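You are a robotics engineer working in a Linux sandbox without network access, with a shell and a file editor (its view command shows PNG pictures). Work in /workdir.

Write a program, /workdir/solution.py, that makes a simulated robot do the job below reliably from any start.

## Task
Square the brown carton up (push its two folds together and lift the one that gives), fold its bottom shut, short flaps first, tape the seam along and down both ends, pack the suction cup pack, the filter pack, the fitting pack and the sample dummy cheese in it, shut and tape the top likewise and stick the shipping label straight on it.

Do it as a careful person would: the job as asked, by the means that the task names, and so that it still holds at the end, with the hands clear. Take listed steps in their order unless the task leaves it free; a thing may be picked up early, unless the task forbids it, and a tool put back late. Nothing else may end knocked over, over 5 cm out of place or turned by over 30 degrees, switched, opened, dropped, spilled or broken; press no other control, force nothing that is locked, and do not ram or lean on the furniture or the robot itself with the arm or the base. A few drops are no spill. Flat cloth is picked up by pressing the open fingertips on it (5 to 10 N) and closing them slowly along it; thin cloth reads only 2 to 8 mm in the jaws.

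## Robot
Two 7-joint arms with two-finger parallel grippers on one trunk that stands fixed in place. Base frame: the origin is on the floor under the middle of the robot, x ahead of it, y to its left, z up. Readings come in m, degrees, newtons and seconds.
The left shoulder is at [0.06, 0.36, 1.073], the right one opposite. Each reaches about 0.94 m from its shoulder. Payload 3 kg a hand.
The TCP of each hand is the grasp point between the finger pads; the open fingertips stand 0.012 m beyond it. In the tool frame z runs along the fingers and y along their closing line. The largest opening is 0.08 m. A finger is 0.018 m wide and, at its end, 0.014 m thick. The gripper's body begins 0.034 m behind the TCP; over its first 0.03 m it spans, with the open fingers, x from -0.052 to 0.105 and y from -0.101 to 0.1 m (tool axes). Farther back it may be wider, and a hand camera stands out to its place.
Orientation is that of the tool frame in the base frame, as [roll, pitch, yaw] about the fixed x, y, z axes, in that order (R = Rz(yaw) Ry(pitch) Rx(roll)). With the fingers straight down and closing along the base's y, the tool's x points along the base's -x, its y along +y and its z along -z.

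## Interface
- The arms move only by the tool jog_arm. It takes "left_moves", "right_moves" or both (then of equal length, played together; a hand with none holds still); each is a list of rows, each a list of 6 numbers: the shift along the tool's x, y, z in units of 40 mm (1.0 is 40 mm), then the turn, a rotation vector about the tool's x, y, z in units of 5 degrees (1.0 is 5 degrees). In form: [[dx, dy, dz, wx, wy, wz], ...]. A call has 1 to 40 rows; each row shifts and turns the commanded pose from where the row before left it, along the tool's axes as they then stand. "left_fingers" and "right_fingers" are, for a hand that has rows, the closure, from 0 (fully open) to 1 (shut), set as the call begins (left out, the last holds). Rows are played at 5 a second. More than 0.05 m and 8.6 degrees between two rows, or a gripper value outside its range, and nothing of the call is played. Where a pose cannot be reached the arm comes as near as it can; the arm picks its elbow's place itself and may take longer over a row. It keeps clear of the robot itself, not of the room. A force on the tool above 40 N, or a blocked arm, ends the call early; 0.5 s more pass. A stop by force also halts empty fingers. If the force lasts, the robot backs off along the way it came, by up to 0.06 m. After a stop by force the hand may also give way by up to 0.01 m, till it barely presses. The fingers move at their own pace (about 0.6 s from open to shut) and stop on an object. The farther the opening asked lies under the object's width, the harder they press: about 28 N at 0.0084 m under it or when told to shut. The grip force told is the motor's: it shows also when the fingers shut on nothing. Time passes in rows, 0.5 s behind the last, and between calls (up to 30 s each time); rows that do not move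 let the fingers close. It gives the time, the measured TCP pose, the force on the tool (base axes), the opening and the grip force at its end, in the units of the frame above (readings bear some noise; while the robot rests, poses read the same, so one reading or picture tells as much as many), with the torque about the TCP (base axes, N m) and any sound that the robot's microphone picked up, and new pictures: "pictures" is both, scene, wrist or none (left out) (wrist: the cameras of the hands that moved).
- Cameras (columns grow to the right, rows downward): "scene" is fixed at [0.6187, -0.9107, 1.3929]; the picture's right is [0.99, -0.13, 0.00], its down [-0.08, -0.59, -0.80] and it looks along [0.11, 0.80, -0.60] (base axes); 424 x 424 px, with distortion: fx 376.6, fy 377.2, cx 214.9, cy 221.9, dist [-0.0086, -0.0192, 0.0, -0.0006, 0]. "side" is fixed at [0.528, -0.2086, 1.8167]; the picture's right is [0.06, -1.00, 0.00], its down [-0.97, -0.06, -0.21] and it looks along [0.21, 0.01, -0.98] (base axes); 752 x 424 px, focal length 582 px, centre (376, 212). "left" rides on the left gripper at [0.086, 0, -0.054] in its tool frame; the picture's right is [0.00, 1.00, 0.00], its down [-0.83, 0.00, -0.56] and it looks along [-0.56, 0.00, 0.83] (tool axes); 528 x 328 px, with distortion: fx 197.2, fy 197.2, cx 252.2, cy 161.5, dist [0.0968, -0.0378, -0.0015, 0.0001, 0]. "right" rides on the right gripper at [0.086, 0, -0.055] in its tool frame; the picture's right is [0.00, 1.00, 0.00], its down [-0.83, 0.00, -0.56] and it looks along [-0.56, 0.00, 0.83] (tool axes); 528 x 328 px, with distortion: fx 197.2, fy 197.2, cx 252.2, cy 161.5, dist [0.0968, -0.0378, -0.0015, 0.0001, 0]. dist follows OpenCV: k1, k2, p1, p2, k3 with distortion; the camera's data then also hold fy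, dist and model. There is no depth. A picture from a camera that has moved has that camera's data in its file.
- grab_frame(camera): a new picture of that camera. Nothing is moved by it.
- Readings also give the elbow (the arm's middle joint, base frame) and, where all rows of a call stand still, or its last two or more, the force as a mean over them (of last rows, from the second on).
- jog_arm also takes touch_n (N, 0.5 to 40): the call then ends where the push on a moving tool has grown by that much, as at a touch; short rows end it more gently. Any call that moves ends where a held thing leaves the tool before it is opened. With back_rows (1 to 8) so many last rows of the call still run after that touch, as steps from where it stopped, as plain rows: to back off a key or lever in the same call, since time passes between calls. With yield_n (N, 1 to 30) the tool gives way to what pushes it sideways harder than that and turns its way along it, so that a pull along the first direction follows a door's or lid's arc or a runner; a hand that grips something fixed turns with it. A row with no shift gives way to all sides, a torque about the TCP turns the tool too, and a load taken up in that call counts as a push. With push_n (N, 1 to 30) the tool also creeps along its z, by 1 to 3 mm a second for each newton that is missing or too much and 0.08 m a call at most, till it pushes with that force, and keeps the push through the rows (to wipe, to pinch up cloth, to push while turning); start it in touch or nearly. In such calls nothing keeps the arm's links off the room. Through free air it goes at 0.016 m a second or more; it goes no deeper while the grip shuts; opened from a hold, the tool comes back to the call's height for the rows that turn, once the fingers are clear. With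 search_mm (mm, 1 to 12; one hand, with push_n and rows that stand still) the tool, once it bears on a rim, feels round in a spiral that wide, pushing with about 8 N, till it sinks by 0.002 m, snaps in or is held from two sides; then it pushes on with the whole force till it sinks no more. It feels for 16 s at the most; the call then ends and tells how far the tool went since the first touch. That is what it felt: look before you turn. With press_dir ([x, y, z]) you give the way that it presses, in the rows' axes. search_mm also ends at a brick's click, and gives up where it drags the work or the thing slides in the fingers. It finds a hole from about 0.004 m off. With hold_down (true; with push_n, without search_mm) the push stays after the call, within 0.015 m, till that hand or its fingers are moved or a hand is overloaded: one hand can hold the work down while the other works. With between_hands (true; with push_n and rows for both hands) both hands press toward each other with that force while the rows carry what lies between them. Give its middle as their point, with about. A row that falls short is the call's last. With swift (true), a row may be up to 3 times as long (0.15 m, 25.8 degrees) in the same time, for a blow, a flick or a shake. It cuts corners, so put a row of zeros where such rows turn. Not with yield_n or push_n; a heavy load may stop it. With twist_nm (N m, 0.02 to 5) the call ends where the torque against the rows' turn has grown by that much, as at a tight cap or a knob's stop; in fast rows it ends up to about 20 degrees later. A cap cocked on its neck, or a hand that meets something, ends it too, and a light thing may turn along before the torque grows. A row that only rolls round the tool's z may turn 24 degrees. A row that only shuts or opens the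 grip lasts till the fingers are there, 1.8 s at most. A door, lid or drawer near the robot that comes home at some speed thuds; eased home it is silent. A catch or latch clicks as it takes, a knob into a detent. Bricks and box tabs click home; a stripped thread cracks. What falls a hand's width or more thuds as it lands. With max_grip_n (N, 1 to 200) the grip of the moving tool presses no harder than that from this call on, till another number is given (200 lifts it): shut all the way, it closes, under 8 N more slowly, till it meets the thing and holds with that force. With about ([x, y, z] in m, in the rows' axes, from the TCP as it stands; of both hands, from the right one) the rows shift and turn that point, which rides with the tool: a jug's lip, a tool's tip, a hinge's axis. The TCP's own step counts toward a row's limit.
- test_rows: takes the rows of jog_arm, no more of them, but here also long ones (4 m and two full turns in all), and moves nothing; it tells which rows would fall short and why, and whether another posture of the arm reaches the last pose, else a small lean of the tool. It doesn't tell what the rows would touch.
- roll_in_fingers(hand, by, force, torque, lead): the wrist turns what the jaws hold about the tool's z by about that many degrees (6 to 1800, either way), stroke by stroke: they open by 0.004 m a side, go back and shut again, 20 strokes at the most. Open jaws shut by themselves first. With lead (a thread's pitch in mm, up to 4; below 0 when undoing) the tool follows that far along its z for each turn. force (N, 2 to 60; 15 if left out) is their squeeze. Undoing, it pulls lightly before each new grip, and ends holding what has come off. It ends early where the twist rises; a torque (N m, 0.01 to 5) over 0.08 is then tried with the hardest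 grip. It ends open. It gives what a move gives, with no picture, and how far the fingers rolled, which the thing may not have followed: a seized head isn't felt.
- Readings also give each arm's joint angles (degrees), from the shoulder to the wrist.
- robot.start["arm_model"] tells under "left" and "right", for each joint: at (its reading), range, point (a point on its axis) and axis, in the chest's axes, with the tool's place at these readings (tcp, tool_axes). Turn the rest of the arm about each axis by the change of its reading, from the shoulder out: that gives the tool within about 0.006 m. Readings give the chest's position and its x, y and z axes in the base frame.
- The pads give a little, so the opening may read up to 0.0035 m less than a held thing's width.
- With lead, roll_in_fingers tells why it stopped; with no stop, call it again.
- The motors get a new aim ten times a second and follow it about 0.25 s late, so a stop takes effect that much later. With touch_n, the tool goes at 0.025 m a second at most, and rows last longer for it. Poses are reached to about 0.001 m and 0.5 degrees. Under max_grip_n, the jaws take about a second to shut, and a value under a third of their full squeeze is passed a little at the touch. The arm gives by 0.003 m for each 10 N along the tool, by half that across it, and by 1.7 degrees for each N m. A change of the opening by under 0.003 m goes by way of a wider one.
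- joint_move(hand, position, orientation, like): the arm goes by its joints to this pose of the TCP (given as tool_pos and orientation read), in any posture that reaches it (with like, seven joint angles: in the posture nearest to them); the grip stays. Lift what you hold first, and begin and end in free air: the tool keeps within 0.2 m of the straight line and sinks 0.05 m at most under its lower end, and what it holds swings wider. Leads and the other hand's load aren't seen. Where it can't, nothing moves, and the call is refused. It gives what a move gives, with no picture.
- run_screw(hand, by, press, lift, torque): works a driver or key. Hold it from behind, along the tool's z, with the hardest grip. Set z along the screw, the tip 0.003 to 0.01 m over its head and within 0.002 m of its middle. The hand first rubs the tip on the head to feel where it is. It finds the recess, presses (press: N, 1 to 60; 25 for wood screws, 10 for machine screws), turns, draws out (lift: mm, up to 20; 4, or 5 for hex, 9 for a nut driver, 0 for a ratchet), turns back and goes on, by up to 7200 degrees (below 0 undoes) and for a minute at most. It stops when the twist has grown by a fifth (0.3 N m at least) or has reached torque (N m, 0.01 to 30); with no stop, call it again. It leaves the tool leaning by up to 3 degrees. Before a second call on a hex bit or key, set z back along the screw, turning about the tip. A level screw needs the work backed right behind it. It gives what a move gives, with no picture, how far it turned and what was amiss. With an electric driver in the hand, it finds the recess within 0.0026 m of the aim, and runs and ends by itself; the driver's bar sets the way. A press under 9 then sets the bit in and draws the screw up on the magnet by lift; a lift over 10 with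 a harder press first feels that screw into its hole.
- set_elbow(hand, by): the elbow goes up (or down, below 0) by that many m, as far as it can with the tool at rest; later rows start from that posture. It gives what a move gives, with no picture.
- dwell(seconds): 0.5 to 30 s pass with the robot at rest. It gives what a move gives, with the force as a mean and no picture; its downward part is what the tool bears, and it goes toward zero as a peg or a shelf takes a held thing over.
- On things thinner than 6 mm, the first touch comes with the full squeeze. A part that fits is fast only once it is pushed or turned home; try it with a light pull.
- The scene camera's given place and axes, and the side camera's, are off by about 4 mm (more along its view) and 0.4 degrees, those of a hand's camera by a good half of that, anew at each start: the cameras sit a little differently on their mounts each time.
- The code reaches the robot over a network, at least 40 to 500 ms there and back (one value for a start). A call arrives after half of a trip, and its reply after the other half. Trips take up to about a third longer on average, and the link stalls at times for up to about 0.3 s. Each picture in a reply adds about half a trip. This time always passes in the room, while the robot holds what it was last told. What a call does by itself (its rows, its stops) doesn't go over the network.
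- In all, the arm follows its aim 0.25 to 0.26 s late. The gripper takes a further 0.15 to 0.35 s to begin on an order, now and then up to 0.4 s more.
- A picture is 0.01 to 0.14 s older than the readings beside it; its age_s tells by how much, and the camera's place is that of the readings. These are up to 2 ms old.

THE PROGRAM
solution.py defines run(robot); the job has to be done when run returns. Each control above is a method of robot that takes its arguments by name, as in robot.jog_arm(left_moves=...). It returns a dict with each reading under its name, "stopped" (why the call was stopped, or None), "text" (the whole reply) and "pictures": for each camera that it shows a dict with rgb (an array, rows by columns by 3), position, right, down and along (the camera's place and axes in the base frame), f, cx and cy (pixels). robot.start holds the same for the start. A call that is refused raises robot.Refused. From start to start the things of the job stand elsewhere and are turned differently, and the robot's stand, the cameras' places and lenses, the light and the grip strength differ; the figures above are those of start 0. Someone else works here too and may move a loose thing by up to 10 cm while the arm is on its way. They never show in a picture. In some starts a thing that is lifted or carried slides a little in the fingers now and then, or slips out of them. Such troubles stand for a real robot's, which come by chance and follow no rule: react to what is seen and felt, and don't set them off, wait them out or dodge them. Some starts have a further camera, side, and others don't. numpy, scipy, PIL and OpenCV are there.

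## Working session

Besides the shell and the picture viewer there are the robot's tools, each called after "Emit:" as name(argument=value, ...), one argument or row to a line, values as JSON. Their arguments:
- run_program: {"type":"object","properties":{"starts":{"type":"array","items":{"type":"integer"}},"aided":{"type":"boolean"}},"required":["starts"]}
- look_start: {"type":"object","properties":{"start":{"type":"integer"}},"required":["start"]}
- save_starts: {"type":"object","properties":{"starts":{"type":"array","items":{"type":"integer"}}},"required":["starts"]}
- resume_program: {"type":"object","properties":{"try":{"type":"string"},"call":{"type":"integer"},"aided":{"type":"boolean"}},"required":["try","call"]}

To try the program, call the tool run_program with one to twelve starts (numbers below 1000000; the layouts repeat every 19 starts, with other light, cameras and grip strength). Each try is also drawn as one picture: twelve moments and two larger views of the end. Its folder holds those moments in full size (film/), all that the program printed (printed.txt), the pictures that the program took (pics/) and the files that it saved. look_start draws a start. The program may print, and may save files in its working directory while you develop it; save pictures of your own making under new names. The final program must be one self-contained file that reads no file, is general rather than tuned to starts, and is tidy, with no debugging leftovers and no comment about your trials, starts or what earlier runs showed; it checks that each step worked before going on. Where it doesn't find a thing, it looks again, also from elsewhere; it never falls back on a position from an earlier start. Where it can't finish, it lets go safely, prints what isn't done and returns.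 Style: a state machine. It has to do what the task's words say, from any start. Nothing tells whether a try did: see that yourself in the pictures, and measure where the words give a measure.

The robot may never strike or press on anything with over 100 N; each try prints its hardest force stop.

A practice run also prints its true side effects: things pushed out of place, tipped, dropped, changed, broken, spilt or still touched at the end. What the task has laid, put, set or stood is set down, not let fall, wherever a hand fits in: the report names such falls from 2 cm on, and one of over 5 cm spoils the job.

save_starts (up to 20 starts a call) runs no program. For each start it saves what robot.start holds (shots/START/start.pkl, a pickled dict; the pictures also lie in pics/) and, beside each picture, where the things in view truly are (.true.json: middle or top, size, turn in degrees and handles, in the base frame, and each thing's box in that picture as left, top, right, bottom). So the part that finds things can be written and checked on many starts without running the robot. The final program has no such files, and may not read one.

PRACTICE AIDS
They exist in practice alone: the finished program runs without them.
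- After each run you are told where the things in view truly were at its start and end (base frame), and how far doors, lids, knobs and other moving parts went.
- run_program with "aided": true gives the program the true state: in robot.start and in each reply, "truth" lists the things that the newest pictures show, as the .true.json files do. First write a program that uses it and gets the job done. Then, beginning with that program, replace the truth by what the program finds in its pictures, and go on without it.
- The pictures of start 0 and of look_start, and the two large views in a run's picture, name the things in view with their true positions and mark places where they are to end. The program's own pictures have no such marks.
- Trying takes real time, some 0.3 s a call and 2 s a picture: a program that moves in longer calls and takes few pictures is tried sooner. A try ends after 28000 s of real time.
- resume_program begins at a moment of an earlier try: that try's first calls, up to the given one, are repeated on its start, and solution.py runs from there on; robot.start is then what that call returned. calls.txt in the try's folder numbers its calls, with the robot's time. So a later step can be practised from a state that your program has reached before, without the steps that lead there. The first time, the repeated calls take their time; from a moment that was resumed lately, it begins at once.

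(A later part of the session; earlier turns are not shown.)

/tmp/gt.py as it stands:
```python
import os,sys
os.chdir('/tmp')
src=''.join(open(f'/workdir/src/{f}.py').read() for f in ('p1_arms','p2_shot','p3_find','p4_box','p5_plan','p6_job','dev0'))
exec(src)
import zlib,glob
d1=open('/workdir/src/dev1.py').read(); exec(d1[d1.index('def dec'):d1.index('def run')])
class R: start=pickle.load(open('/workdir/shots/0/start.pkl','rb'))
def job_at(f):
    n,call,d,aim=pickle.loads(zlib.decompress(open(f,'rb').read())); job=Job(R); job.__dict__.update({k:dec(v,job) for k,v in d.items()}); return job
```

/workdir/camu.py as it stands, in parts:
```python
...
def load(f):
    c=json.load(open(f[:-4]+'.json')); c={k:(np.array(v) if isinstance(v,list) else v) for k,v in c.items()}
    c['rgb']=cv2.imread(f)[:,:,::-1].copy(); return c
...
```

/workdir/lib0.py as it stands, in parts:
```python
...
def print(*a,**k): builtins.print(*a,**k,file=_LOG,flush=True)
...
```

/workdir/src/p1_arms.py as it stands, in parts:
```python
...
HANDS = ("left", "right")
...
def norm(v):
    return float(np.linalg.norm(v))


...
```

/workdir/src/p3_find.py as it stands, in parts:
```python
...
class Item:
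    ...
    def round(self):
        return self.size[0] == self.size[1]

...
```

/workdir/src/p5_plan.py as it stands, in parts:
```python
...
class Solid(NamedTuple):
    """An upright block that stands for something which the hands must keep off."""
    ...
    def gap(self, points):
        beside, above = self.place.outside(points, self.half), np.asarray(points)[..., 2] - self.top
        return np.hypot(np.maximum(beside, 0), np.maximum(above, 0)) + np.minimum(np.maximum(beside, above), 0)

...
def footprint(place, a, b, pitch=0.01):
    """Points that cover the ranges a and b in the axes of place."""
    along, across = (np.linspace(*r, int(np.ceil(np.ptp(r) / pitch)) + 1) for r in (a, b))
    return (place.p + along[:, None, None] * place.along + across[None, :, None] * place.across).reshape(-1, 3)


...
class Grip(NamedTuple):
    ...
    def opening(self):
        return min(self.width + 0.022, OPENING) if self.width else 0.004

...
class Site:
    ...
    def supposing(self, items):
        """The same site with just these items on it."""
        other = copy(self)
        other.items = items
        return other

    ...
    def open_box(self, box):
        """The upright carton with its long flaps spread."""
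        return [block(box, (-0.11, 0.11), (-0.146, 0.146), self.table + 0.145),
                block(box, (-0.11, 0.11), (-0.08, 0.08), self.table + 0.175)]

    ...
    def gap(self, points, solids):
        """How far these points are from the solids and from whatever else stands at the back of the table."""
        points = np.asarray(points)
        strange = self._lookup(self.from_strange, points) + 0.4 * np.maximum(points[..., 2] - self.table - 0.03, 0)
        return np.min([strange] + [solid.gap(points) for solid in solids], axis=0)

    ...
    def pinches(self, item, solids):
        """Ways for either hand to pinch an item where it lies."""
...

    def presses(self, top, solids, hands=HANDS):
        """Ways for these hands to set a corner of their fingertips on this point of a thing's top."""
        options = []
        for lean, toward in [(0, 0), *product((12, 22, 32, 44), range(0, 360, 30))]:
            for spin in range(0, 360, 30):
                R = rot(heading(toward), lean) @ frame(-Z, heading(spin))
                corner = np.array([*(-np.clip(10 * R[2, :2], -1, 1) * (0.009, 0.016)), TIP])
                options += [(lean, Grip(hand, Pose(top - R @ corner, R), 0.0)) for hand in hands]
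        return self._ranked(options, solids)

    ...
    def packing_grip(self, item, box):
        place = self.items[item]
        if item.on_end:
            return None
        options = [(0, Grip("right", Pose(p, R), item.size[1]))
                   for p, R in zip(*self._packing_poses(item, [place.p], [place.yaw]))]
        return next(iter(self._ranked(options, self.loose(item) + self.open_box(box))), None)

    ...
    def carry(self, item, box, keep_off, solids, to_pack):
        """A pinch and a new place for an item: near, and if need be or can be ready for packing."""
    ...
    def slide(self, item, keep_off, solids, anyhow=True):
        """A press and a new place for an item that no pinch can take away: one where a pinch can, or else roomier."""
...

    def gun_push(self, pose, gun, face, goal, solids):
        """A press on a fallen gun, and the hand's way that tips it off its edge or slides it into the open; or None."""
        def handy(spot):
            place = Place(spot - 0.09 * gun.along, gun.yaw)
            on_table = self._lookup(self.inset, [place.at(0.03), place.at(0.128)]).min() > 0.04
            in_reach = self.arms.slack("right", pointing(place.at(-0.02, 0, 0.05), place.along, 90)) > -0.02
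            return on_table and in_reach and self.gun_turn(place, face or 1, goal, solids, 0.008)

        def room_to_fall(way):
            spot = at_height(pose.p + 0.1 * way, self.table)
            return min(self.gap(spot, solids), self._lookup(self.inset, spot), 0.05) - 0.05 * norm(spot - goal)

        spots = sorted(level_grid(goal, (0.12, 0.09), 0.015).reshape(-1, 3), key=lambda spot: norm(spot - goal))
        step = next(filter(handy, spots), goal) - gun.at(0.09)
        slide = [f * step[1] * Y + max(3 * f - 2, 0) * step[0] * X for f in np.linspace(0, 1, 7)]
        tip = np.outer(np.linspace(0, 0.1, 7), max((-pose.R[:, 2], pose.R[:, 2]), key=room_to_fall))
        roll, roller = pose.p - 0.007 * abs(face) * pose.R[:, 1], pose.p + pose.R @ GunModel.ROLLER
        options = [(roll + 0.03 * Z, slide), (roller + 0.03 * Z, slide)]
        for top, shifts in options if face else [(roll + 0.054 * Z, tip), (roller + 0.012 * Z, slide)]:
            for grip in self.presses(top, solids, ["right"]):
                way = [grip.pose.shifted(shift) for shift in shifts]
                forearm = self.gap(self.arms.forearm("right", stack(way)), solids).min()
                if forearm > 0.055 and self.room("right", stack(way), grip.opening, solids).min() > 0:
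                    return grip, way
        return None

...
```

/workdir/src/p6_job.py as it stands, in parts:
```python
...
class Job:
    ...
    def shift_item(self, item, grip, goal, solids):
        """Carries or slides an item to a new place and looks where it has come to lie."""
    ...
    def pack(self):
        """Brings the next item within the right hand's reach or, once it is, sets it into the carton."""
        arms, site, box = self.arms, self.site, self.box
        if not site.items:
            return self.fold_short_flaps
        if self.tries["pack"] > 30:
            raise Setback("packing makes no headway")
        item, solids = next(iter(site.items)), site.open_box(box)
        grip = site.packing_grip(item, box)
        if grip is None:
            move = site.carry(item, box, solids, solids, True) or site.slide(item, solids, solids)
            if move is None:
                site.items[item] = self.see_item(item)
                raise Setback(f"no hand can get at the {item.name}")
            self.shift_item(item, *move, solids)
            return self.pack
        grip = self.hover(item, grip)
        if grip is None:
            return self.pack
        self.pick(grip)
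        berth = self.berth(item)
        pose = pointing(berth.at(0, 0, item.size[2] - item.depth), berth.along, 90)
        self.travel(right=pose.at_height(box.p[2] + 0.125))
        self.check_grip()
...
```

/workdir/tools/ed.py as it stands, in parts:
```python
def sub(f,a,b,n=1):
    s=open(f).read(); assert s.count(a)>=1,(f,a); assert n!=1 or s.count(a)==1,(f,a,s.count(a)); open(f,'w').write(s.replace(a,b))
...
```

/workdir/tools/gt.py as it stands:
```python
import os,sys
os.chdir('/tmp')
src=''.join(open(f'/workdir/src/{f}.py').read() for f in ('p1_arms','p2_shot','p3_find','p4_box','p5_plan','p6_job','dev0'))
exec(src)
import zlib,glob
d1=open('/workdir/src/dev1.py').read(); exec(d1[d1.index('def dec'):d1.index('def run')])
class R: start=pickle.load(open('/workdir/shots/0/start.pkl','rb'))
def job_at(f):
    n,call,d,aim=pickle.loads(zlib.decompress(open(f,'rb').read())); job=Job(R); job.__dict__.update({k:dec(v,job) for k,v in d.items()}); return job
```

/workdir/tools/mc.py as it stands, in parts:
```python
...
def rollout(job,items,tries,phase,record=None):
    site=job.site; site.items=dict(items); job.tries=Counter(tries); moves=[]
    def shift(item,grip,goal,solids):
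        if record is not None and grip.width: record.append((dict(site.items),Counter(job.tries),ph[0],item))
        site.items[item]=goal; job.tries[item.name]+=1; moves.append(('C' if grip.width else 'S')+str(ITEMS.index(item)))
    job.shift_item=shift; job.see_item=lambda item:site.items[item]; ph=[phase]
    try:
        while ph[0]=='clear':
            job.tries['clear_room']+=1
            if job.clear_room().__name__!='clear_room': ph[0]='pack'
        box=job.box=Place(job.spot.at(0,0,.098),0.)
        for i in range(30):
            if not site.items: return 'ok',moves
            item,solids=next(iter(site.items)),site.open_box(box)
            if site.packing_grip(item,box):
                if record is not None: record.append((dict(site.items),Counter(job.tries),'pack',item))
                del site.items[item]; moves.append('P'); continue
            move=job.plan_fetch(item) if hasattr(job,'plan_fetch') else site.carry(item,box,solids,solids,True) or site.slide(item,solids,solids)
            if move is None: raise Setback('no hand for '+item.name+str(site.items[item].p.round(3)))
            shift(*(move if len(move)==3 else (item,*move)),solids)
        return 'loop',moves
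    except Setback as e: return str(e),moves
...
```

```bash
cd /workdir && cat build.py; cat src/dev1.py; cat src/t1.py; cat /tmp/ed.py
```

```text
import sys,re,base64,glob,argparse
ap=argparse.ArgumentParser(); ap.add_argument('--stop',default=''); ap.add_argument('--resume'); ap.add_argument('--first',default=''); ap.add_argument('--truthbox',action='store_true'); ap.add_argument('--final',action='store_true'); ap.add_argument('--extra')
a=ap.parse_args()
s=''.join(open(f).read() for f in sorted(glob.glob('/workdir/src/p[0-9]_*.py')))
if not a.final:
    job=open('/workdir/src/p6_job.py').read()
    states=sorted(set(re.findall(r'(?:return|else|=) self\.(\w+)(?= if|\n)',job))&set(re.findall(r'def (\w+)\(self\):',job))|{'survey'})
    res=base64.b64encode(open(glob.glob(a.resume)[0],'rb').read()).decode() if a.resume else None
    s+=open('/workdir/src/dev0.py').read()+f"STATES={states!r}\nSTOP={a.stop.split(',')!r}\nFIRST={a.first!r}\nAIDED_BOX={a.truthbox}\nRESUME={res!r}\n"+open('/workdir/src/dev1.py').read()
    if a.extra: s+=open(a.extra).read()
    if a.resume: print('resume',glob.glob(a.resume)[0])
open('/workdir/solution.py','w').write(s); compile(s,'solution.py','exec'); print(len(s.splitlines()),'lines')

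# ======== dev harness
import zlib
_orig_find=Pattern.find
def _logged_find(self,shots,centre,half,yaws=None):
    r=_orig_find(self,shots,centre,half,yaws)
    name={id(i.pattern):i.name for i in ITEMS}.get(id(self)) or {id(FLAT_CARTON):'brown carton',id(LABEL):'shipping label',id(STUCK_LABEL):'shipping label',id(LABEL_END):'label end'}.get(id(self))
    if name:
        t=TRUTH.get(name)
        if r is None: log('    find',name,'NONE')
        elif t:
            c=np.array(t['centre'])+(.075*heading(t['yaw']) if name=='brown carton' else 0)
            log('    find %s at %.3f %.3f yaw %.0f score %.2f err %.1f %.1f mm %.1f deg'%(name,*r.p[:2],r.yaw,r.score,*(1e3*(r.p-c)[:2]),wrap(r.yaw-t['yaw'],90)))
        else: log('    find %s at %.3f %.3f yaw %.0f score %.2f'%(name,*r.p[:2],r.yaw,r.score))
    return r
Pattern.find=_logged_find
def _wrap_tumbled(c):
    f=c.find_tumbled
    def g(self,*a):
        r=f(self,*a); t=TRUTH.get(self.name,{}); log('    tumbled',self.name,r and (r[0].p,round(r[0].yaw),round(r[0].score,2),r[1]),'| true',t.get('centre'),t.get('yaw'),t.get('tilt')); return r
    c.find_tumbled=g
_wrap_tumbled(Pack); _wrap_tumbled(Cheese)
_orig_gun=find_gun
def find_gun(shots,centre,half):
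    r=_orig_gun(shots,centre,half); t=TRUTH.get('blue tape gun')
    log('    find gun',r and (r.p,round(r.yaw,1),round(r.score,2)),t and (t.get('handles'),t['yaw'])); return r
_orig_fallen=GunModel.find
def _fallen(m,*a):
    r=_orig_fallen(m,*a); t=TRUTH.get('blue tape gun')
    log('    fallen gun',r and ('roll',r.p.round(3),'handle',(r.p+r.R@m.HANDLE).round(3),round(azimuth(r.R[:,0])),round(r.R[2,2])),t and (t.get('handles'),t['yaw'],t['tilt'])); return r
GunModel.find=_fallen
_orig_roller=find_roller
def find_roller(*a):
    r=_orig_roller(*a); t=SPY[0].fresh.get('blue tape gun'); log('    roller',r,'tilt',SPY[0].job.gun_tilt,t and t.get('tilt')); return r
def true_box(T,rim):
    f,b=T['brown carton'],T['brown carton back wall']; F,B=np.array(f['centre']),np.array(b['centre'])
    yaw=wrap(f['yaw'],180); d=(B-F)*np.sign(B[1]-F[1]); c=(F+B)/2
    if 'brown carton left wall' in T: skew=(T['brown carton left wall']['now']-90)*(1 if rim>.88 else -1)
    else: skew=azimuth(d)-90-yaw
    return Place(at_height(c,rim),float(yaw+0)),float(skew)
def flapstr(new):
    c=new.get('brown carton',{})
    return ' '.join([str(c.get('centre')),'yaw',str(c.get('yaw')),'tilt',str(c.get('tilt'))]+sorted(''.join(w[0] for w in k.split()[2:4])+'='+str(round(v['now'])) for k,v in new.items() if 'now' in v))
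_real_box=globals().get('find_box')
SPY=[None]
def find_box(shot,box,*a,**k):
    spy=SPY[0]; T=dict(spy.fresh)
    if AIDED_BOX and not('brown carton' in T and 'brown carton back wall' in T):
        spy.grab_frame(camera='scene'); T.update(spy.fresh)
    ok='brown carton' in T and 'brown carton back wall' in T
    t=true_box(T,box.p[2]) if ok else None
    if ok: log('    truebox %s yaw %.1f skew %.1f |'%(t[0].p,t[0].yaw,t[1]),flapstr(T))
    if AIDED_BOX: return t
    r=_real_box(shot,box,*a,**k); log('    box %s yaw %.1f skew %.1f score %.2f'%(r[0].p,r[0].yaw,r[1],r[0].score),*a[1:]); return r
DEBUG_ANGLES=True
_cover=tape_contrast
def tape_contrast(*a):
    r=_cover(*a); log('    tape cover',np.round(r if len(r)>2 else _cover(*a[:2],a[2]+[(a[2][0][0],-.046)]),2)); return r
_place=Job.roller_place
def _logged_place(self):
    r=_place(self); log('    rollerplace %.4f %.4f'%r); return r
Job.roller_place=_logged_place
_wait=Arms.wait
def _logged_wait(self,seconds):
    _wait(self,seconds)
    if TRUTH and DEBUG_ANGLES: angles(self)
Arms.wait=_logged_wait
def enc(x):
    if isinstance(x,Item): return ('#item',ITEMS.index(x))
    if isinstance(x,tuple) and hasattr(x,'_fields'): return ('#nt',type(x).__name__,[enc(v) for v in x])
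    if isinstance(x,Site): return ('#site',{k:enc(v) for k,v in x.__dict__.items() if k not in('arms','grid')})
    if isinstance(x,Counter): return ('#cnt',dict(x))
    if isinstance(x,dict): return ('#dict',[(enc(k),enc(v)) for k,v in x.items()])
    if isinstance(x,list): return [enc(v) for v in x]
    if isinstance(x,np.ndarray) and x.size>1000: return x.astype(np.float16)
    return x
def dec(x,job):
    if isinstance(x,tuple) and x and isinstance(x[0],str) and x[0].startswith('#'):
        if x[0]=='#item': return ITEMS[x[1]]
        if x[0]=='#nt': return globals()[x[1]](*[dec(v,job) for v in x[2]])
        if x[0]=='#cnt': return Counter(x[1])
        if x[0]=='#dict': return {dec(k,job):dec(v,job) for k,v in x[1]}
        s=Site.__new__(Site); s.__dict__={k:dec(v,job) for k,v in x[1].items()}; s.arms=job.arms; s.__dict__.setdefault('blocked',[]); s.grid=level_grid((*s.MIDDLE,s.table),s.HALF,s.PITCH); return s
    if isinstance(x,list): return [dec(v,job) for v in x]
    if isinstance(x,np.ndarray) and x.dtype==np.float16: return x.astype(np.float32)
    return x
def run(robot):
    global BASE
    spy=SPY[0]=Spy(robot); names=[n for n in STATES]
    def wrapstate(n):
        f=getattr(Job,n)
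        def g(self):
            call=spy.n+BASE
            key=n+('_top' if self.upright else '')
            spy.job=self; spy.state=key
            log('STATE',key,'call',call,'t=%.0f'%self.arms.reply['time'],_time.strftime('%H:%M:%S',_time.gmtime()))
            d={k:enc(v) for k,v in self.__dict__.items() if k not in('robot','arms','survey')}
            open('state_%03d_%s.pkl'%(call,key),'wb').write(zlib.compress(pickle.dumps((n,call,d,enc(self.arms.aim)))))
            if key in STOP: return None
            try: return f(self)
            except (Setback,spy.Refused): raise
            except Exception: log('BUG',traceback.format_exc()); raise
        g.__name__=n; setattr(Job,n,g)
    for n in names: wrapstate(n)
    if RESUME:
        n,BASE,d,aim=pickle.loads(zlib.decompress(base64.b64decode(RESUME)))
        job=Job.__new__(Job); job.robot=spy
        if 'chest position' not in spy.start: spy.start['chest position']=[0,0,1.073]
        fresh=Job(spy); job.__dict__.update(fresh.__dict__); job.__dict__.update({k:dec(v,job) for k,v in d.items()}); job.arms.aim=dec(aim,job)
        job.survey=getattr(job,FIRST or n)
    else: job=Job(spy)
    try: job.run()
    except Exception: log(traceback.format_exc()); raise
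    log('END t=%.0f calls %d'%(job.arms.reply['time'],spy.n+BASE))
class Shot:
    def __init__(s,p): s.p=p
def run(robot):
    a=Arms(Spy(robot)); T=.74
    V=lambda y,x=.66:pointing(np.array([x,y,1.07]),X,105)
    a.move(left=a.aim['left'].at_height(1.08),right=a.aim['right'].at_height(1.08),lf=0,rf=0)
    a.swing_to('right',V(-.6)); a.swing_to('left',V(.14)); a.look('left'); a.look('right')
    a.move(right=V(-.25)); a.look('right')
    c=TRUTH['brown carton']; u=heading(c['yaw']); v=np.cross(Z,u); c0=at_height(c['centre'],T)
    mid=c0+.075*u
    P=pointing(mid+.013*Z,v,90)
    a.move(right=[P.up(.1),P.up(.012)]); a.true_up('right')
    a.move(right=P.up(-.012),touch_n=3,step=.004); a.press('right',10); angles(a)
    P=a.aim['right']; goal=np.array([.65,-.29,P.p[2]])
    Q=Pose(goal,rot(Z,-90-c['yaw'])@P.R)
    a.move(right=Q,step=.01,turn=2.5,push_n=10); angles(a)
    a.move(right=a.aim['right'].up(.1)); angles(a)
    a.move(right=V(-.27)); a.look('right')
    a.move(right=looking(np.array([.68,-.58,1.05]),np.array([.74,-.58,.76]),-X)); a.look('right')
    L=np.array(TRUTH['shipping label']['centre'])
    a.move(left=looking(L+[-.14,0.03,.17],L+[-.02,0,0],-X)); a.look('left')
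    L=np.array(TRUTH['fitting pack']['centre'])
    a.move(left=pointing(L+[0,0,.14],X,90)); a.look('left')
def sub(f,a,b,n=1):
    s=open(f).read(); assert s.count(a)>=1,(f,a); assert n!=1 or s.count(a)==1,(f,a,s.count(a)); open(f,'w').write(s.replace(a,b))
def between(f,a,b,new):
    s=open(f).read(); i=s.index(a); j=s.index(b,i+1) if b else len(s); open(f,'w').write(s[:i]+new+s[j:])
A,S,F,B,P,J,D=['/workdir/src/'+n+'.py' for n in 'p1_arms p2_shot p3_find p4_box p5_plan p6_job dev1'.split()]
```

```bash
cd /workdir && cp -r src src_bak_1330 && cat > /tmp/x.py <<'E'
exec(open('/tmp/ed.py').read())
sub(P,"OPENING) if self.width else 0.004","OPENING) if self.width else 0.01")
sub(P,"-np.clip(10 * R[2, :2], -1, 1) * (0.009, 0.016)","-np.clip(10 * R[2, :2], -1, 1) * (0.009, 0.019)")
E
python3 - < /tmp/x.py; grep -n "def push_gun" -A14 src/p6_job.py; python3 build.py --resume 'runs/068_start157/state_208*'
```

```text
899:    def push_gun(self, grip, way, force):
900-        """Presses on the gun's head and draws it along the way."""
901-        arms = self.arms
902-        self.travel(right=way[-1].up(0.09), rf=grip.closure)
903-        arms.go("right", [arms.within_reach("right", pose.up(0.09)) for pose in way[::-1]], step=0.02)
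904-        if not arms.go("right", grip.pose.up(-0.025), touch_n=3, step=0.005):
905-            raise Setback("the tape gun's head is not to be felt")
906-        arms.press("right", force)
907-        way = [pose.at_height(arms.aim["right"].p[2]) for pose in way[1:]]
908-        arms.press("right", force, to=way, step=0.001 * force)
909-        arms.go("right", arms.within_reach("right", arms.aim["right"].up(0.09)), step=0.02)
910-        return self.fetch_gun
911-
912-    def turn_gun(self, gun, grip, goal, end):
913-        """Lets the gun hang from a light pinch, turns it and lays it down over its head, with its hub up."""
resume runs/068_start157/state_208_pack_top.pkl
2480 lines
```

Emit:
resume_program(
  try="068_start157",
  call=208,
)

```text
start 157: the program ran to its end; ended at 922 s after 197 calls; force stops 10, the hardest at 40 N; side effects: none; picture: runs/069_start157/film.png
truly, at the start (base frame, m): brown carton middle [0.792, -0.294, 0.742], turned -117.0 degrees; suction cup pack middle [0.705, -0.096, 0.758], turned 110.0 degrees; brown carton inside top [0.754, -0.275, 0.818], turned -117.0 degrees; filter pack middle [0.836, -0.098, 0.76], turned -46.0 degrees; fitting pack middle [0.708, 0.104, 0.754], turned 67.0 degrees; sample dummy cheese middle [0.659, 0.009, 0.758], turned -37.0 degrees; shipping label middle [0.825, 0.05, 0.815], turned -64.0 degrees; brown carton back bottom flap middle [0.648, -0.389, 0.751], turned to 0.0 degrees (shut 90.0, open 0.0); brown carton right bottom flap middle [0.638, -0.418, 0.744], turned to -0.0 degrees (shut 90.0, open 0.0); brown carton front bottom flap middle [0.715, -0.255, 0.742], turned to 0.0 degrees (shut 90.0, open 0.0); brown carton left bottom flap middle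 [0.732, -0.23, 0.748], turned to 0.0 degrees (shut 90.0, open 0.0); brown carton back wall middle [0.725, -0.428, 0.751], turned to 178.0 degrees (shut 90.0, open 0.0); brown carton left wall middle [0.805, -0.267, 0.748], turned to 2.0 degrees (shut 90.0, open 0.0)
truly, at the end (base frame, m): brown carton middle [0.697, -0.287, 0.79], turned -179.0 degrees; suction cup pack middle [0.693, 0.222, 0.758], turned 24.0 degrees; brown carton inside top [0.696, -0.21, 0.748], turned -179.0 degrees; filter pack middle [0.634, 0.133, 0.76], turned -23.0 degrees; fitting pack middle [0.708, 0.104, 0.754], turned 67.0 degrees; sample dummy cheese middle [0.659, 0.009, 0.758], turned -37.0 degrees; shipping label middle [0.825, 0.05, 0.815], turned -64.0 degrees; brown carton front top flap middle [0.697, -0.318, 0.86], turned to -54.8 degrees (shut 90.0, open 0.0); brown carton back top flap middle [0.689, -0.102, 0.86], turned to -54.4 degrees (shut 90.0, open 0.0); label feeder middle [0.849, 0.061, 0.777], turned -64.0 degrees; blue tape gun middle [0.833, -0.7, 0.769], turned -3.0 degrees; brown carton back wall middle [0.689, -0.133, 0.79], turned to 92.2 degrees (shut 90.0, open 0.0); brown carton right top flap middle [0.586, -0.211, 0.872], turned to -0.0 degrees (shut 90.0, open 0.0)
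truly, parts that move: brown carton back bottom flap turns from 90 (shut) to 0 (open) degrees: 0 at the start, -108.1 to 90.3 on the way, 90.1 at the end; brown carton right bottom flap turns from 90 (shut) to 0 (open) degrees: -0 at the start, -1.5 to 108.3 on the way, 89.8 at the end; brown carton front bottom flap turns from 90 (shut) to 0 (open) degrees: 0 at the start, -110 to 90.3 on the way, 90.1 at the end; brown carton left bottom flap turns from 90 (shut) to 0 (open) degrees: 0 at the start, -5.5 to 108 on the way, 89.8 at the end; brown carton back wall turns from 90 (shut) to 0 (open) degrees: 178 at the start, 45 to 178 on the way, 92.2 at the end; brown carton left wall turns from 90 (shut) to 0 (open) degrees: 2 at the start, 2 to 135 on the way, 87.8 at the end; brown carton back top flap turns from 90 (shut) to 0 (open) degrees: 0 at the start, -108.5 to 1.7 on the way, -54.4 at the end; brown carton left top flap turns from 90 (shut) to 0 (open) degrees: 0 at the start, 0 to 0 on the way, 0 at the end
pack: stopped in row 7 (left hand): the force on the tool passed its limit at 40 N (the readings are from after the stop); the commanded pose is now the measured one
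pack: stopped in row 3 (left hand): the force on the tool passed its limit at 40 N (the readings are from after the stop); the commanded pose is now the measured one
pack: stopped in row 4 (left hand): the force on the tool passed its limit at 40 N (the readings are from after the stop); the commanded pose is now the measured one
pack: stopped in row 2 (left hand): the force on the tool passed its limit at 40 N (the readings are from after the stop); the commanded pose is now the measured one
pack: stopped in row 4 (left hand): the force on the tool passed its limit at 40 N (the readings are from after the stop); the commanded pose is now the measured one
pack: stopped in row 3 (left hand): the force on the tool passed its limit at 40 N (the readings are from after the stop); the commanded pose is now the measured one
pack: stopped in row 2 (left hand): the force on the tool passed its limit at 40 N (the readings are from after the stop); the commanded pose is now the measured one
pack: stopped in row 3 (left hand): the force on the tool passed its limit at 40 N (the readings are from after the stop); the commanded pose is now the measured one
pack: stopped in row 6 (left hand): the force on the tool passed its limit at 40 N (the readings are from after the stop); the commanded pose is now the measured one
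while letting go: stopped in row 1 (left hand): the force on the tool passed its limit at 40 N (the readings are from after the stop); the commanded pose is now the measured one
Not done: pack the suction cup pack; pack the filter pack; pack the fitting pack; pack the sample dummy cheese; shut and tape its top; stick the label on
```

```bash
cd /workdir && grep -n "shift_item\|STOP" runs/069_start157/log.txt | grep -v look | grep -v "1590\|1591" | cut -c1-130; python3 - <<'E'
import json,glob
t=json.load(open(glob.glob('/workdir/shots/5/pics/*left*.true.json')[0]))
print([ (x) for x in (t if isinstance(t,list) else t.get('things',t)) if 'pack' in str(x)][:3])
E
grep -n "ITEMS\b" -B1 -A6 src/p3_find.py | sed -n 1,60p
```

```text
7:# 213 shift_item:1584 t=535 L[0.709 0.206 0.788] F[-0.4 0.6 0.8] w0.0094 g0 q[-9 47 24 97 -27 42 -91] STOP touch
8:# 214 shift_item:1586 t=537 L[0.709 0.206 0.788] F[-1.7 0.0 3.8] w0.0095 g0 q[-9 47 24 98 -27 42 -90]
9:# 215 shift_item:1587 t=539 L[0.734 0.213 0.788] F[0.7 -0.4 1.3] w0.0094 g0 q[-8 50 24 91 -26 45 -93] STOP stopped in row 7 (lef
33:# 228 shift_item:1584 t=568 L[0.721 0.210 0.788] F[-0.3 -0.7 0.0] w0.0105 g0 q[-7 48 23 95 -25 42 -93] STOP touch
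34:# 229 shift_item:1586 t=571 L[0.722 0.210 0.788] F[-2.0 1.3 5.2] w0.0105 g1 q[-7 48 23 94 -25 43 -93]
35:# 230 shift_item:1587 t=573 L[0.675 0.222 0.788] F[2.2 -1.6 6.2] w0.0102 g0 q[-10 42 23 107 -26 36 -91]
45:# 237 shift_item:1584 t=584 L[0.674 0.220 0.788] F[0.4 -0.7 0.6] w0.0106 g0 q[-10 42 23 107 -26 37 -91] STOP touch
46:# 238 shift_item:1586 t=586 L[0.675 0.220 0.788] F[-1.9 0.1 4.6] w0.0107 g0 q[-9 42 23 107 -26 37 -91]
47:# 239 shift_item:1587 t=587 L[0.678 0.219 0.788] F[0.2 -0.5 0.4] w0.0106 g0 q[-9 42 23 106 -25 37 -91] STOP stopped in row 3 (l
67:# 250 shift_item:1584 t=612 L[0.677 0.220 0.788] F[0.3 0.6 -0.2] w0.0101 g0 q[-9 42 22 106 -25 37 -91] STOP touch
68:# 251 shift_item:1586 t=614 L[0.678 0.220 0.788] F[-1.1 0.2 4.2] w0.0101 g0 q[-9 42 22 106 -25 37 -91]
69:# 252 shift_item:1587 t=616 L[0.688 0.219 0.788] F[-0.1 0.1 2.3] w0.0100 g0 q[-8 43 22 104 -25 38 -92] STOP stopped in row 4 (l
89:# 263 shift_item:1584 t=641 L[0.679 0.220 0.788] F[-0.7 -1.1 1.0] w0.0102 g0 q[-8 42 21 106 -24 37 -92] STOP touch
90:# 264 shift_item:1586 t=643 L[0.679 0.220 0.788] F[-1.7 1.4 4.7] w0.0102 g0 q[-8 42 21 106 -24 37 -92]
91:# 265 shift_item:1587 t=644 L[0.681 0.219 0.788] F[-0.8 -0.5 0.4] w0.0102 g0 q[-8 42 21 105 -24 37 -92] STOP stopped in row 2 (
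111:# 276 shift_item:1584 t=670 L[0.682 0.221 0.788] F[0.1 0.3 0.6] w0.0101 g0 q[-8 42 21 105 -24 37 -93] STOP touch
112:# 277 shift_item:1586 t=672 L[0.682 0.220 0.788] F[0.3 0.7 3.0] w0.0097 g0 q[-8 42 21 105 -24 37 -92]
113:# 278 shift_item:1587 t=673 L[0.693 0.220 0.788] F[-0.9 -0.1 1.1] w0.0098 g0 q[-8 43 21 103 -24 38 -93] STOP stopped in row 4 
133:# 289 shift_item:1584 t=699 L[0.687 0.220 0.788] F[0.6 0.1 0.1] w0.0105 g0 q[-7 43 21 104 -23 38 -93] STOP touch
134:# 290 shift_item:1586 t=701 L[0.687 0.219 0.788] F[0.8 1.1 4.1] w0.0101 g0 q[-7 43 21 104 -23 38 -93]
135:# 291 shift_item:1587 t=704 L[0.762 0.220 0.788] F[-2.5 0.3 5.3] w0.0101 g0 q[-5 53 20 83 -22 47 -97]
145:# 298 shift_item:1584 t=715 L[0.750 0.221 0.788] F[-0.4 -0.6 -0.6] w0.0101 g0 q[-5 51 20 87 -22 46 -97] STOP touch
146:# 299 shift_item:1586 t=717 L[0.750 0.221 0.788] F[-1.3 -1.5 4.4] w0.0102 g0 q[-5 52 20 87 -22 46 -97]
147:# 300 shift_item:1587 t=720 L[0.704 0.222 0.788] F[0.9 0.1 5.7] w0.0097 g0 q[-6 45 20 100 -22 39 -94]
157:# 307 shift_item:1584 t=730 L[0.708 0.220 0.788] F[-0.5 0.9 0.7] w0.0103 g0 q[-6 45 20 99 -22 40 -94] STOP touch
158:# 308 shift_item:1586 t=733 L[0.708 0.220 0.788] F[-1.2 0.4 4.5] w0.0106 g1 q[-6 45 20 99 -22 40 -94]
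159:# 309 shift_item:1587 t=734 L[0.713 0.219 0.788] F[-0.4 0.2 1.4] w0.0104 g0 q[-6 46 20 97 -22 41 -94] STOP stopped in row 3 (l
179:# 320 shift_item:1584 t=760 L[0.711 0.222 0.788] F[-0.4 0.3 0.3] w0.0102 g0 q[-5 45 19 98 -21 40 -96] STOP touch
180:# 321 shift_item:1586 t=762 L[0.712 0.221 0.788] F[0.3 -0.1 4.4] w0.0102 g0 q[-5 46 19 98 -21 40 -95]
181:# 322 shift_item:1587 t=763 L[0.714 0.221 0.788] F[-1.2 0.2 0.8] w0.0101 g0 q[-5 46 19 97 -21 41 -96] STOP stopped in row 2 (l
201:# 333 shift_item:1584 t=790 L[0.715 0.220 0.788] F[0.1 -0.5 0.1] w0.0095 g0 q[-4 46 18 97 -20 40 -96] STOP touch
202:# 334 shift_item:1586 t=792 L[0.716 0.220 0.788] F[-2.0 0.3 5.2] w0.0096 g1 q[-4 46 18 97 -20 40 -96]
203:# 335 shift_item:1587 t=794 L[0.763 0.221 0.788] F[-2.0 0.3 6.0] w0.0090 g0 q[-3 53 18 83 -19 47 -98]
213:# 342 shift_item:1584 t=805 L[0.752 0.221 0.788] F[0.4 -0.3 -0.2] w0.0092 g0 q[-3 51 18 86 -20 46 -98] STOP touch
214:# 343 shift_item:1586 t=807 L[0.752 0.221 0.788] F[-1.7 0.3 4.4] w0.0092 g0 q[-3 51 18 86 -20 45 -98]
215:# 344 shift_item:1587 t=809 L[0.702 0.221 0.788] F[2.2 0.2 4.9] w0.0090 g0 q[-5 44 18 100 -20 39 -95]
225:# 351 shift_item:1584 t=820 L[0.701 0.218 0.788] F[0.0 -0.3 0.1] w0.0099 g0 q[-5 44 18 101 -21 39 -95] STOP touch
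226:# 352 shift_item:1586 t=822 L[0.701 0.218 0.788] F[-2.3 0.2 3.2] w0.0101 g1 q[-5 44 18 101 -21 39 -95]
227:# 353 shift_item:1587 t=825 L[0.752 0.218 0.788] F[-1.5 -0.4 5.0] w0.0101 g1 q[-3 51 18 86 -20 45 -98]
237:# 360 shift_item:1584 t=836 L[0.741 0.221 0.788] F[0.5 -0.3 0.9] w0.0098 g0 q[-4 50 18 90 -20 44 -97] STOP touch
238:# 361 shift_item:1586 t=838 L[0.741 0.221 0.788] F[-1.1 -1.2 4.9] w0.0099 g0 q[-4 50 18 90 -20 44 -97]
239:# 362 shift_item:1587 t=840 L[0.692 0.221 0.788] F[1.4 -0.1 5.9] w0.0097 g0 q[-5 43 19 103 -21 37 -95]
249:# 369 shift_item:1584 t=851 L[0.691 0.222 0.788] F[1.3 0.3 -0.7] w0.0101 g1 q[-5 42 19 103 -21 38 -94] STOP touch
250:# 370 shift_item:1586 t=853 L[0.691 0.222 0.788] F[-0.1 1.1 5.4] w0.0100 g0 q[-5 42 19 104 -21 37 -94]
251:# 371 shift_item:1587 t=854 L[0.695 0.222 0.788] F[-0.8 -0.2 2.1] w0.0100 g0 q[-5 43 19 102 -21 38 -94] STOP stopped in row 3 
271:# 382 shift_item:1584 t=881 L[0.693 0.221 0.788] F[-0.6 0.8 1.5] w0.0098 g0 q[-5 43 18 103 -20 38 -95] STOP touch
272:# 383 shift_item:1586 t=883 L[0.693 0.221 0.788] F[-2.5 0.3 6.1] w0.0102 g1 q[-5 43 18 103 -20 38 -95]
273:# 384 shift_item:1587 t=886 L[0.740 0.222 0.788] F[-2.4 0.2 6.3] w0.0099 g0 q[-4 49 18 90 -19 44 -97]
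283:# 391 shift_item:1584 t=896 L[0.730 0.222 0.788] F[-0.9 0.6 0.4] w0.0097 g0 q[-4 48 18 93 -20 42 -97] STOP touch
284:# 392 shift_item:1586 t=898 L[0.730 0.222 0.788] F[1.9 0.6 6.0] w0.0096 g0 q[-4 48 18 93 -20 42 -97]
285:# 393 shift_item:1587 t=901 L[0.680 0.222 0.788] F[2.3 -0.3 5.3] w0.0096 g0 q[-5 41 18 106 -21 36 -94]
295:# 400 shift_item:1584 t=911 L[0.684 0.223 0.788] F[0.6 -0.8 0.3] w0.0104 g0 q[-6 42 18 105 -20 37 -95] STOP touch
296:# 401 shift_item:1586 t=913 L[0.684 0.223 0.788] F[-2.1 0.9 4.3] w0.0106 g2 q[-5 42 18 105 -21 37 -95]
297:# 402 shift_item:1587 t=915 L[0.705 0.224 0.788] F[0.3 0.0 2.1] w0.0101 g0 q[-5 44 18 100 -20 39 -96] STOP stopped in row 6 (l
300:# 404 open_and_rise:1347 t=918 L[0.705 0.223 0.789] F[0.2 0.5 -0.6] w0.0255 g0 q[-5 44 18 100 -20 39 -96] STOP stopped in row 
[{'name': 'suction cup pack', 'centre': [0.705, -0.095, 0.758], 'size': [0.075, 0.046, 0.036], 'yaw': 110.0, 'tilt': 0, 'foot_top_z': [0.74, 0.776], 'box': [-49, 192, -2, 223]}, {'name': 'filter pack', 'centre': [0.836, -0.098, 0.76], 'size': [0.062, 0.042, 0.04], 'yaw': -46.0, 'tilt': 0, 'foot_top_z': [0.74, 0.78], 'box': [-12, 228, 23, 257]}, {'name': 'fitting pack', 'centre': [0.708, 0.104, 0.754], 'size': [0.07, 0.044, 0.028], 'yaw': 67.0, 'tilt': 0, 'foot_top_z': [0.74, 0.768], 'box': [33, 195, 77, 223]}]
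219-
220:ITEMS = (Pack("suction cup pack", (0.075, 0.046, 0.036), "green", 0.01),
221-         Pack("filter pack", (0.062, 0.042, 0.040), "blue", 0.011),
222-         Pack("fitting pack", (0.070, 0.044, 0.028), "orange", 0.015),
223-         Cheese("sample dummy cheese"))
224-FLAT_CARTON = Pattern(0.011, 0.21, (-170, -10, 4), 0.98, draw_flat_carton)
225-LABEL = Pattern(0.075, 0.09, (-80, 80, 8), 0.5, draw_label_on_feeder)
226-LABEL_END = Pattern(0.008, 0.065, (-32, 32, 4), 0.33, draw_label_end)
```

```bash
cd /workdir && cp src_bak_1330/p5_plan.py src/ && cat > /tmp/x.py <<'E'
exec(open('/tmp/ed.py').read())
sub(P,"for lean, toward in [(0, 0), *product((12, 22, 32, 44), range(0, 360, 30))]:","for lean, toward in product((12, 22, 32, 44), range(0, 360, 30)):")
E
python3 - < /tmp/x.py; python3 build.py --resume 'runs/068_start157/state_208*'
```

```text
resume runs/068_start157/state_208_pack_top.pkl
2480 lines
```

Emit:
resume_program(
  try="068_start157",
  call=208,
)

```text
start 157: the program ran to its end; ended at 1072 s after 306 calls; force stops 0; side effects: none; picture: runs/070_start157/film.png
truly, at the start (base frame, m): brown carton middle [0.792, -0.294, 0.742], turned -117.0 degrees; suction cup pack middle [0.705, -0.096, 0.758], turned 110.0 degrees; brown carton inside top [0.754, -0.275, 0.818], turned -117.0 degrees; filter pack middle [0.836, -0.098, 0.76], turned -46.0 degrees; fitting pack middle [0.708, 0.104, 0.754], turned 67.0 degrees; sample dummy cheese middle [0.659, 0.009, 0.758], turned -37.0 degrees; shipping label middle [0.825, 0.05, 0.815], turned -64.0 degrees; brown carton back bottom flap middle [0.648, -0.389, 0.751], turned to 0.0 degrees (shut 90.0, open 0.0); brown carton right bottom flap middle [0.638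, -0.418, 0.744], turned to -0.0 degrees (shut 90.0, open 0.0); brown carton front bottom flap middle [0.715, -0.255, 0.742], turned to 0.0 degrees (shut 90.0, open 0.0); brown carton left bottom flap middle [0.732, -0.23, 0.748], turned to 0.0 degrees (shut 90.0, open 0.0); brown carton back wall middle [0.725, -0.428, 0.751], turned to 178.0 degrees (shut 90.0, open 0.0); brown carton left wall middle [0.805, -0.267, 0.748], turned to 2.0 degrees (shut 90.0, open 0.0)
truly, at the end (base frame, m): brown carton middle [0.697, -0.287, 0.79], turned -179.0 degrees; suction cup pack middle [0.676, 0.219, 0.758], turned 23.0 degrees; brown carton inside top [0.696, -0.21, 0.748], turned -179.0 degrees; filter pack middle [0.634, 0.133, 0.76], turned -23.0 degrees; fitting pack middle [0.708, 0.104, 0.754], turned 67.0 degrees; sample dummy cheese middle [0.659, 0.009, 0.758], turned -37.0 degrees; shipping label middle [0.825, 0.05, 0.815], turned -64.0 degrees; brown carton front top flap middle [0.697, -0.318, 0.86], turned to -54.8 degrees (shut 90.0, open 0.0); brown carton back top flap middle [0.689, -0.102, 0.86], turned to -54.4 degrees (shut 90.0, open 0.0); blue tape gun middle [0.833, -0.7, 0.769], turned -3.0 degrees; label feeder middle [0.849, 0.061, 0.777], turned -64.0 degrees; brown carton back wall middle [0.689, -0.133, 0.79], turned to 92.2 degrees (shut 90.0, open 0.0); brown carton right top flap middle [0.586, -0.211, 0.872], turned to -0.0 degrees (shut 90.0, open 0.0)
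truly, parts that move: brown carton back bottom flap turns from 90 (shut) to 0 (open) degrees: 0 at the start, 0 to 90.1 on the way, 90.1 at the end; brown carton right bottom flap turns from 90 (shut) to 0 (open) degrees: -0 at the start, -0 to 89.8 on the way, 89.8 at the end; brown carton front bottom flap turns from 90 (shut) to 0 (open) degrees: 0 at the start, 0 to 90.1 on the way, 90.1 at the end; brown carton left bottom flap turns from 90 (shut) to 0 (open) degrees: 0 at the start, 0 to 89.8 on the way, 89.8 at the end; brown carton back wall turns from 90 (shut) to 0 (open) degrees: 178 at the start, 92.2 to 178 on the way, 92.2 at the end; brown carton left wall turns from 90 (shut) to 0 (open) degrees: 2 at the start, 2 to 87.8 on the way, 87.8 at the end; brown carton back top flap turns from 90 (shut) to 0 (open) degrees: -54.4 at the start, -54.4 to -54.4 on the way, -54.4 at the end; brown carton front top flap turns from 90 (shut) to 0 (open) degrees: -54.8 at the start, -54.8 to -54.8 on the way, -54.8 at the end
pack: packing makes no headway
pack: packing makes no headway
pack: packing makes no headway
pack: packing makes no headway
pack: packing makes no headway
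pack: packing makes no headway
pack: packing makes no headway
pack: packing makes no headway
pack: packing makes no headway
Not done: pack the suction cup pack; pack the filter pack; pack the fitting pack; pack the sample dummy cheese; shut and tape its top; stick the label on
```

```bash
cd /workdir && grep "1584\|1587\|find suction" runs/070_start157/log.txt | cut -c1-90 | awk 'NR<=50'
```

```text
    find suction cup pack at 0.708 0.205 yaw 25 score 0.85
# 213 shift_item:1584 t=536 L[0.700 0.218 0.791] F[0.8 0.0 1.3] w0.0033 g0 q[-3 45 20 97 -
# 215 shift_item:1587 t=540 L[0.748 0.232 0.791] F[-0.7 -0.1 5.3] w0.0030 g0 q[-2 52 19 85
    find suction cup pack at 0.754 0.218 yaw 25 score 0.84
    find suction cup pack at 0.754 0.218 yaw 25 score 0.84
# 222 shift_item:1584 t=554 L[0.745 0.229 0.791] F[0.0 0.1 -0.4] w0.0047 g0 q[-2 51 18 85 
# 224 shift_item:1587 t=558 L[0.697 0.229 0.791] F[1.3 -1.4 3.8] w0.0046 g1 q[-3 44 19 99 
    find suction cup pack at 0.706 0.218 yaw 25 score 0.84
    find suction cup pack at 0.706 0.218 yaw 25 score 0.84
# 231 shift_item:1584 t=568 L[0.697 0.232 0.791] F[0.7 -0.8 0.8] w0.0046 g0 q[-3 44 18 99 
# 233 shift_item:1587 t=573 L[0.747 0.231 0.791] F[-3.0 1.3 6.3] w0.0047 g0 q[-1 51 18 85 
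    find suction cup pack at 0.756 0.219 yaw 25 score 0.84
    find suction cup pack at 0.756 0.219 yaw 25 score 0.84
# 240 shift_item:1584 t=584 L[0.747 0.232 0.791] F[0.5 0.0 -0.5] w0.0049 g0 q[-1 51 17 85 
# 242 shift_item:1587 t=589 L[0.697 0.231 0.791] F[1.0 0.4 4.5] w0.0049 g0 q[-2 44 17 99 -
    find suction cup pack at 0.706 0.218 yaw 25 score 0.84
    find suction cup pack at 0.706 0.217 yaw 25 score 0.84
# 249 shift_item:1584 t=600 L[0.696 0.230 0.791] F[0.6 0.7 0.6] w0.0035 g0 q[-2 43 17 99 -
# 251 shift_item:1587 t=604 L[0.745 0.232 0.791] F[-2.2 0.4 5.5] w0.0028 g0 q[-0 51 16 86 
    find suction cup pack at 0.755 0.219 yaw 25 score 0.84
    find suction cup pack at 0.755 0.219 yaw 25 score 0.84
# 258 shift_item:1584 t=615 L[0.746 0.232 0.791] F[0.8 0.4 -0.3] w0.0042 g0 q[-0 51 16 86 
# 260 shift_item:1587 t=619 L[0.698 0.231 0.791] F[0.6 -1.7 4.4] w0.0042 g1 q[-1 43 16 99 
    find suction cup pack at 0.707 0.217 yaw 25 score 0.84
    find suction cup pack at 0.707 0.218 yaw 25 score 0.84
# 267 shift_item:1584 t=630 L[0.698 0.232 0.791] F[0.1 0.3 0.2] w0.0038 g0 q[-1 43 16 99 -
# 269 shift_item:1587 t=635 L[0.748 0.231 0.791] F[-2.0 0.4 6.2] w0.0035 g0 q[0 51 15 85 -
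    find suction cup pack at 0.757 0.216 yaw 25 score 0.85
    find suction cup pack at 0.757 0.216 yaw 25 score 0.85
# 276 shift_item:1584 t=646 L[0.749 0.227 0.791] F[0.6 1.1 1.1] w0.0039 g1 q[1 51 15 85 -3
# 278 shift_item:1587 t=650 L[0.700 0.227 0.791] F[2.5 -0.8 5.5] w0.0040 g1 q[0 44 15 99 -
    find suction cup pack at 0.708 0.215 yaw 23 score 0.84
    find suction cup pack at 0.708 0.215 yaw 25 score 0.84
# 285 shift_item:1584 t=661 L[0.700 0.228 0.791] F[-0.7 0.9 0.1] w0.0046 g0 q[0 44 15 98 -
# 287 shift_item:1587 t=666 L[0.750 0.228 0.791] F[-2.4 0.1 5.6] w0.0044 g0 q[1 51 15 84 -
    find suction cup pack at 0.758 0.216 yaw 23 score 0.85
    find suction cup pack at 0.758 0.216 yaw 23 score 0.85
# 294 shift_item:1584 t=676 L[0.750 0.231 0.791] F[-0.6 0.1 1.3] w0.0038 g0 q[1 51 14 84 -
# 296 shift_item:1587 t=681 L[0.699 0.230 0.791] F[0.3 -0.4 4.5] w0.0040 g0 q[1 43 14 99 -
    find suction cup pack at 0.708 0.214 yaw 23 score 0.84
    find suction cup pack at 0.708 0.215 yaw 23 score 0.85
# 303 shift_item:1584 t=691 L[0.699 0.229 0.791] F[0.7 0.3 0.4] w0.0030 g0 q[1 44 14 99 -3
# 305 shift_item:1587 t=696 L[0.750 0.228 0.791] F[-2.0 0.9 5.3] w0.0024 g0 q[2 51 14 84 -
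    find suction cup pack at 0.758 0.214 yaw 23 score 0.85
    find suction cup pack at 0.758 0.214 yaw 23 score 0.85
# 312 shift_item:1584 t=707 L[0.751 0.226 0.791] F[1.4 0.4 1.0] w0.0044 g0 q[2 51 14 84 -2
# 314 shift_item:1587 t=712 L[0.700 0.226 0.791] F[1.8 -0.5 5.2] w0.0044 g1 q[1 44 14 98 -
    find suction cup pack at 0.709 0.214 yaw 23 score 0.85
    find suction cup pack at 0.709 0.214 yaw 23 score 0.85
# 321 shift_item:1584 t=723 L[0.700 0.226 0.791] F[0.1 0.3 -0.2] w0.0050 g0 q[2 44 14 98 -
```

```bash
cd /workdir && cp src_bak_1330/p5_plan.py src/ && cat > /tmp/x.py <<'E'
exec(open('/tmp/ed.py').read())
sub(P,'''    def presses(self, top, solids, hands=HANDS):
        """Ways for these hands to set a corner of their fingertips on this point of a thing's top."""
        options = []
        for lean, toward in [(0, 0), *product((12, 22, 32, 44), range(0, 360, 30))]:''','''    def presses(self, top, solids, hands=HANDS, upright=False):
        """Ways for these hands to set a corner of their fingertips on this point of a thing's top."""
        options = []
        for lean, toward in [(0, 0)] * upright + list(product((12, 22, 32, 44), range(0, 360, 30))):''')
sub(P,'self.presses(top, solids, ["right"])','self.presses(top, solids, ["right"], upright=True)')
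sub(P,'''    def gun_push(self''','''    def fetch_plan(self, item, box):
        """The item, grip and new place of a move that helps to pack this item: its own, or that of one in its way."""
        solids, place = self.open_box(box), self.items[item]
        move = self.carry(item, box, solids, solids, True)
        if not move and not self.pinches(item, solids):
            move = self.slide(item, solids, solids, False)
        if move:
            return item, *move
        alone = self.supposing({item: place})
        move = None if alone.packing_grip(item, box) else alone.carry(item, box, solids, solids, True)
        wanted = move[1] if move and self.pinches(item, solids) else place
        others = sorted(set(self.items) - {item}, key=lambda other: norm(self.items[other].p - wanted.p))
        for half, other in product((0.09, 0.065), others):
            kept = [Solid(wanted, (half, half), self.table + 1), Solid(place, (0.055, 0.06), self.table + 1)]
            if kept[0].gap(footprint(self.items[other], *other.spans)).min() < -0.005:
                move = self.carry(other, box, solids + kept, solids, False)
                if move:
                    return other, *move
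        move = self.slide(item, solids, solids)
        return move and (item, *move)

    def gun_push(self''')
sub(J,'''        item, solids = next(iter(site.items)), site.open_box(box)
        grip = site.packing_grip(item, box)
        if grip is None:
            move = site.carry(item, box, solids, solids, True) or site.slide(item, solids, solids)
''','''        item = next(iter(site.items))
        grip = site.packing_grip(item, box)
        if grip is None:
            move = site.fetch_plan(item, box)
''')
sub(J,"self.shift_item(item, *move, solids)\n            return self.pack","self.shift_item(*move, site.open_box(box))\n            return self.pack")
sub('/workdir/tools/mc.py',"move=job.plan_fetch(item) if hasattr(job,'plan_fetch') else site.carry(item,box,solids,solids,True) or site.slide(item,solids,solids)","move=site.fetch_plan(item,box)")
E
python3 - < /tmp/x.py
cat > /tmp/x.py <<'E'
exec(open('/tmp/gt.py').read())
import time
job=job_at(glob.glob('/workdir/runs/068_start157/state_208*')[0]); site=job.site; box=job.box
for i in range(16):
    if not site.items: break
    item=next(iter(site.items)); t=time.time()
    if site.packing_grip(item,box): del site.items[item]; builtins.print('P',item.name); continue
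    m=site.fetch_plan(item,box)
    builtins.print(m and (m[0].name,m[1].hand,m[1].width,m[2].p.round(3),round(m[2].yaw)),'%.1fs'%(time.time()-t))
    if not m: break
    site.items[m[0]]=m[2]
E
python3 - < /tmp/x.py
```

```text
('filter pack', 'left', 0.042, array([0.816, 0.192, 0.74 ]), 105) 0.5s
('suction cup pack', 'left', 0.046, array([0.636, 0.168, 0.74 ]), 18) 0.1s
P suction cup pack
('filter pack', 'left', 0.042, array([0.636, 0.168, 0.74 ]), 98) 0.1s
P filter pack
('fitting pack', 'left', 0.0, array([0.684, 0.148, 0.74 ]), 67) 1.0s
('fitting pack', 'left', 0.044, array([0.648, 0.144, 0.74 ]), 75) 0.2s
P fitting pack
('sample dummy cheese', 'left', 0.05, array([0.636, 0.024, 0.74 ]), -7) 1.4s
P sample dummy cheese
```

```bash
cd /workdir && nproc; (PART=0 N=30 SEED=1 python3 - < tools/mc.py > /tmp/mc0.txt 2>&1 &) ; (PART=1 N=30 SEED=1 python3 - < tools/mc.py > /tmp/mc1.txt 2>&1 &) ; python3 build.py --resume 'runs/068_start157/state_208*' --stop fold_short_flaps_top
```

```text
2
resume runs/068_start157/state_208_pack_top.pkl
2501 lines
```

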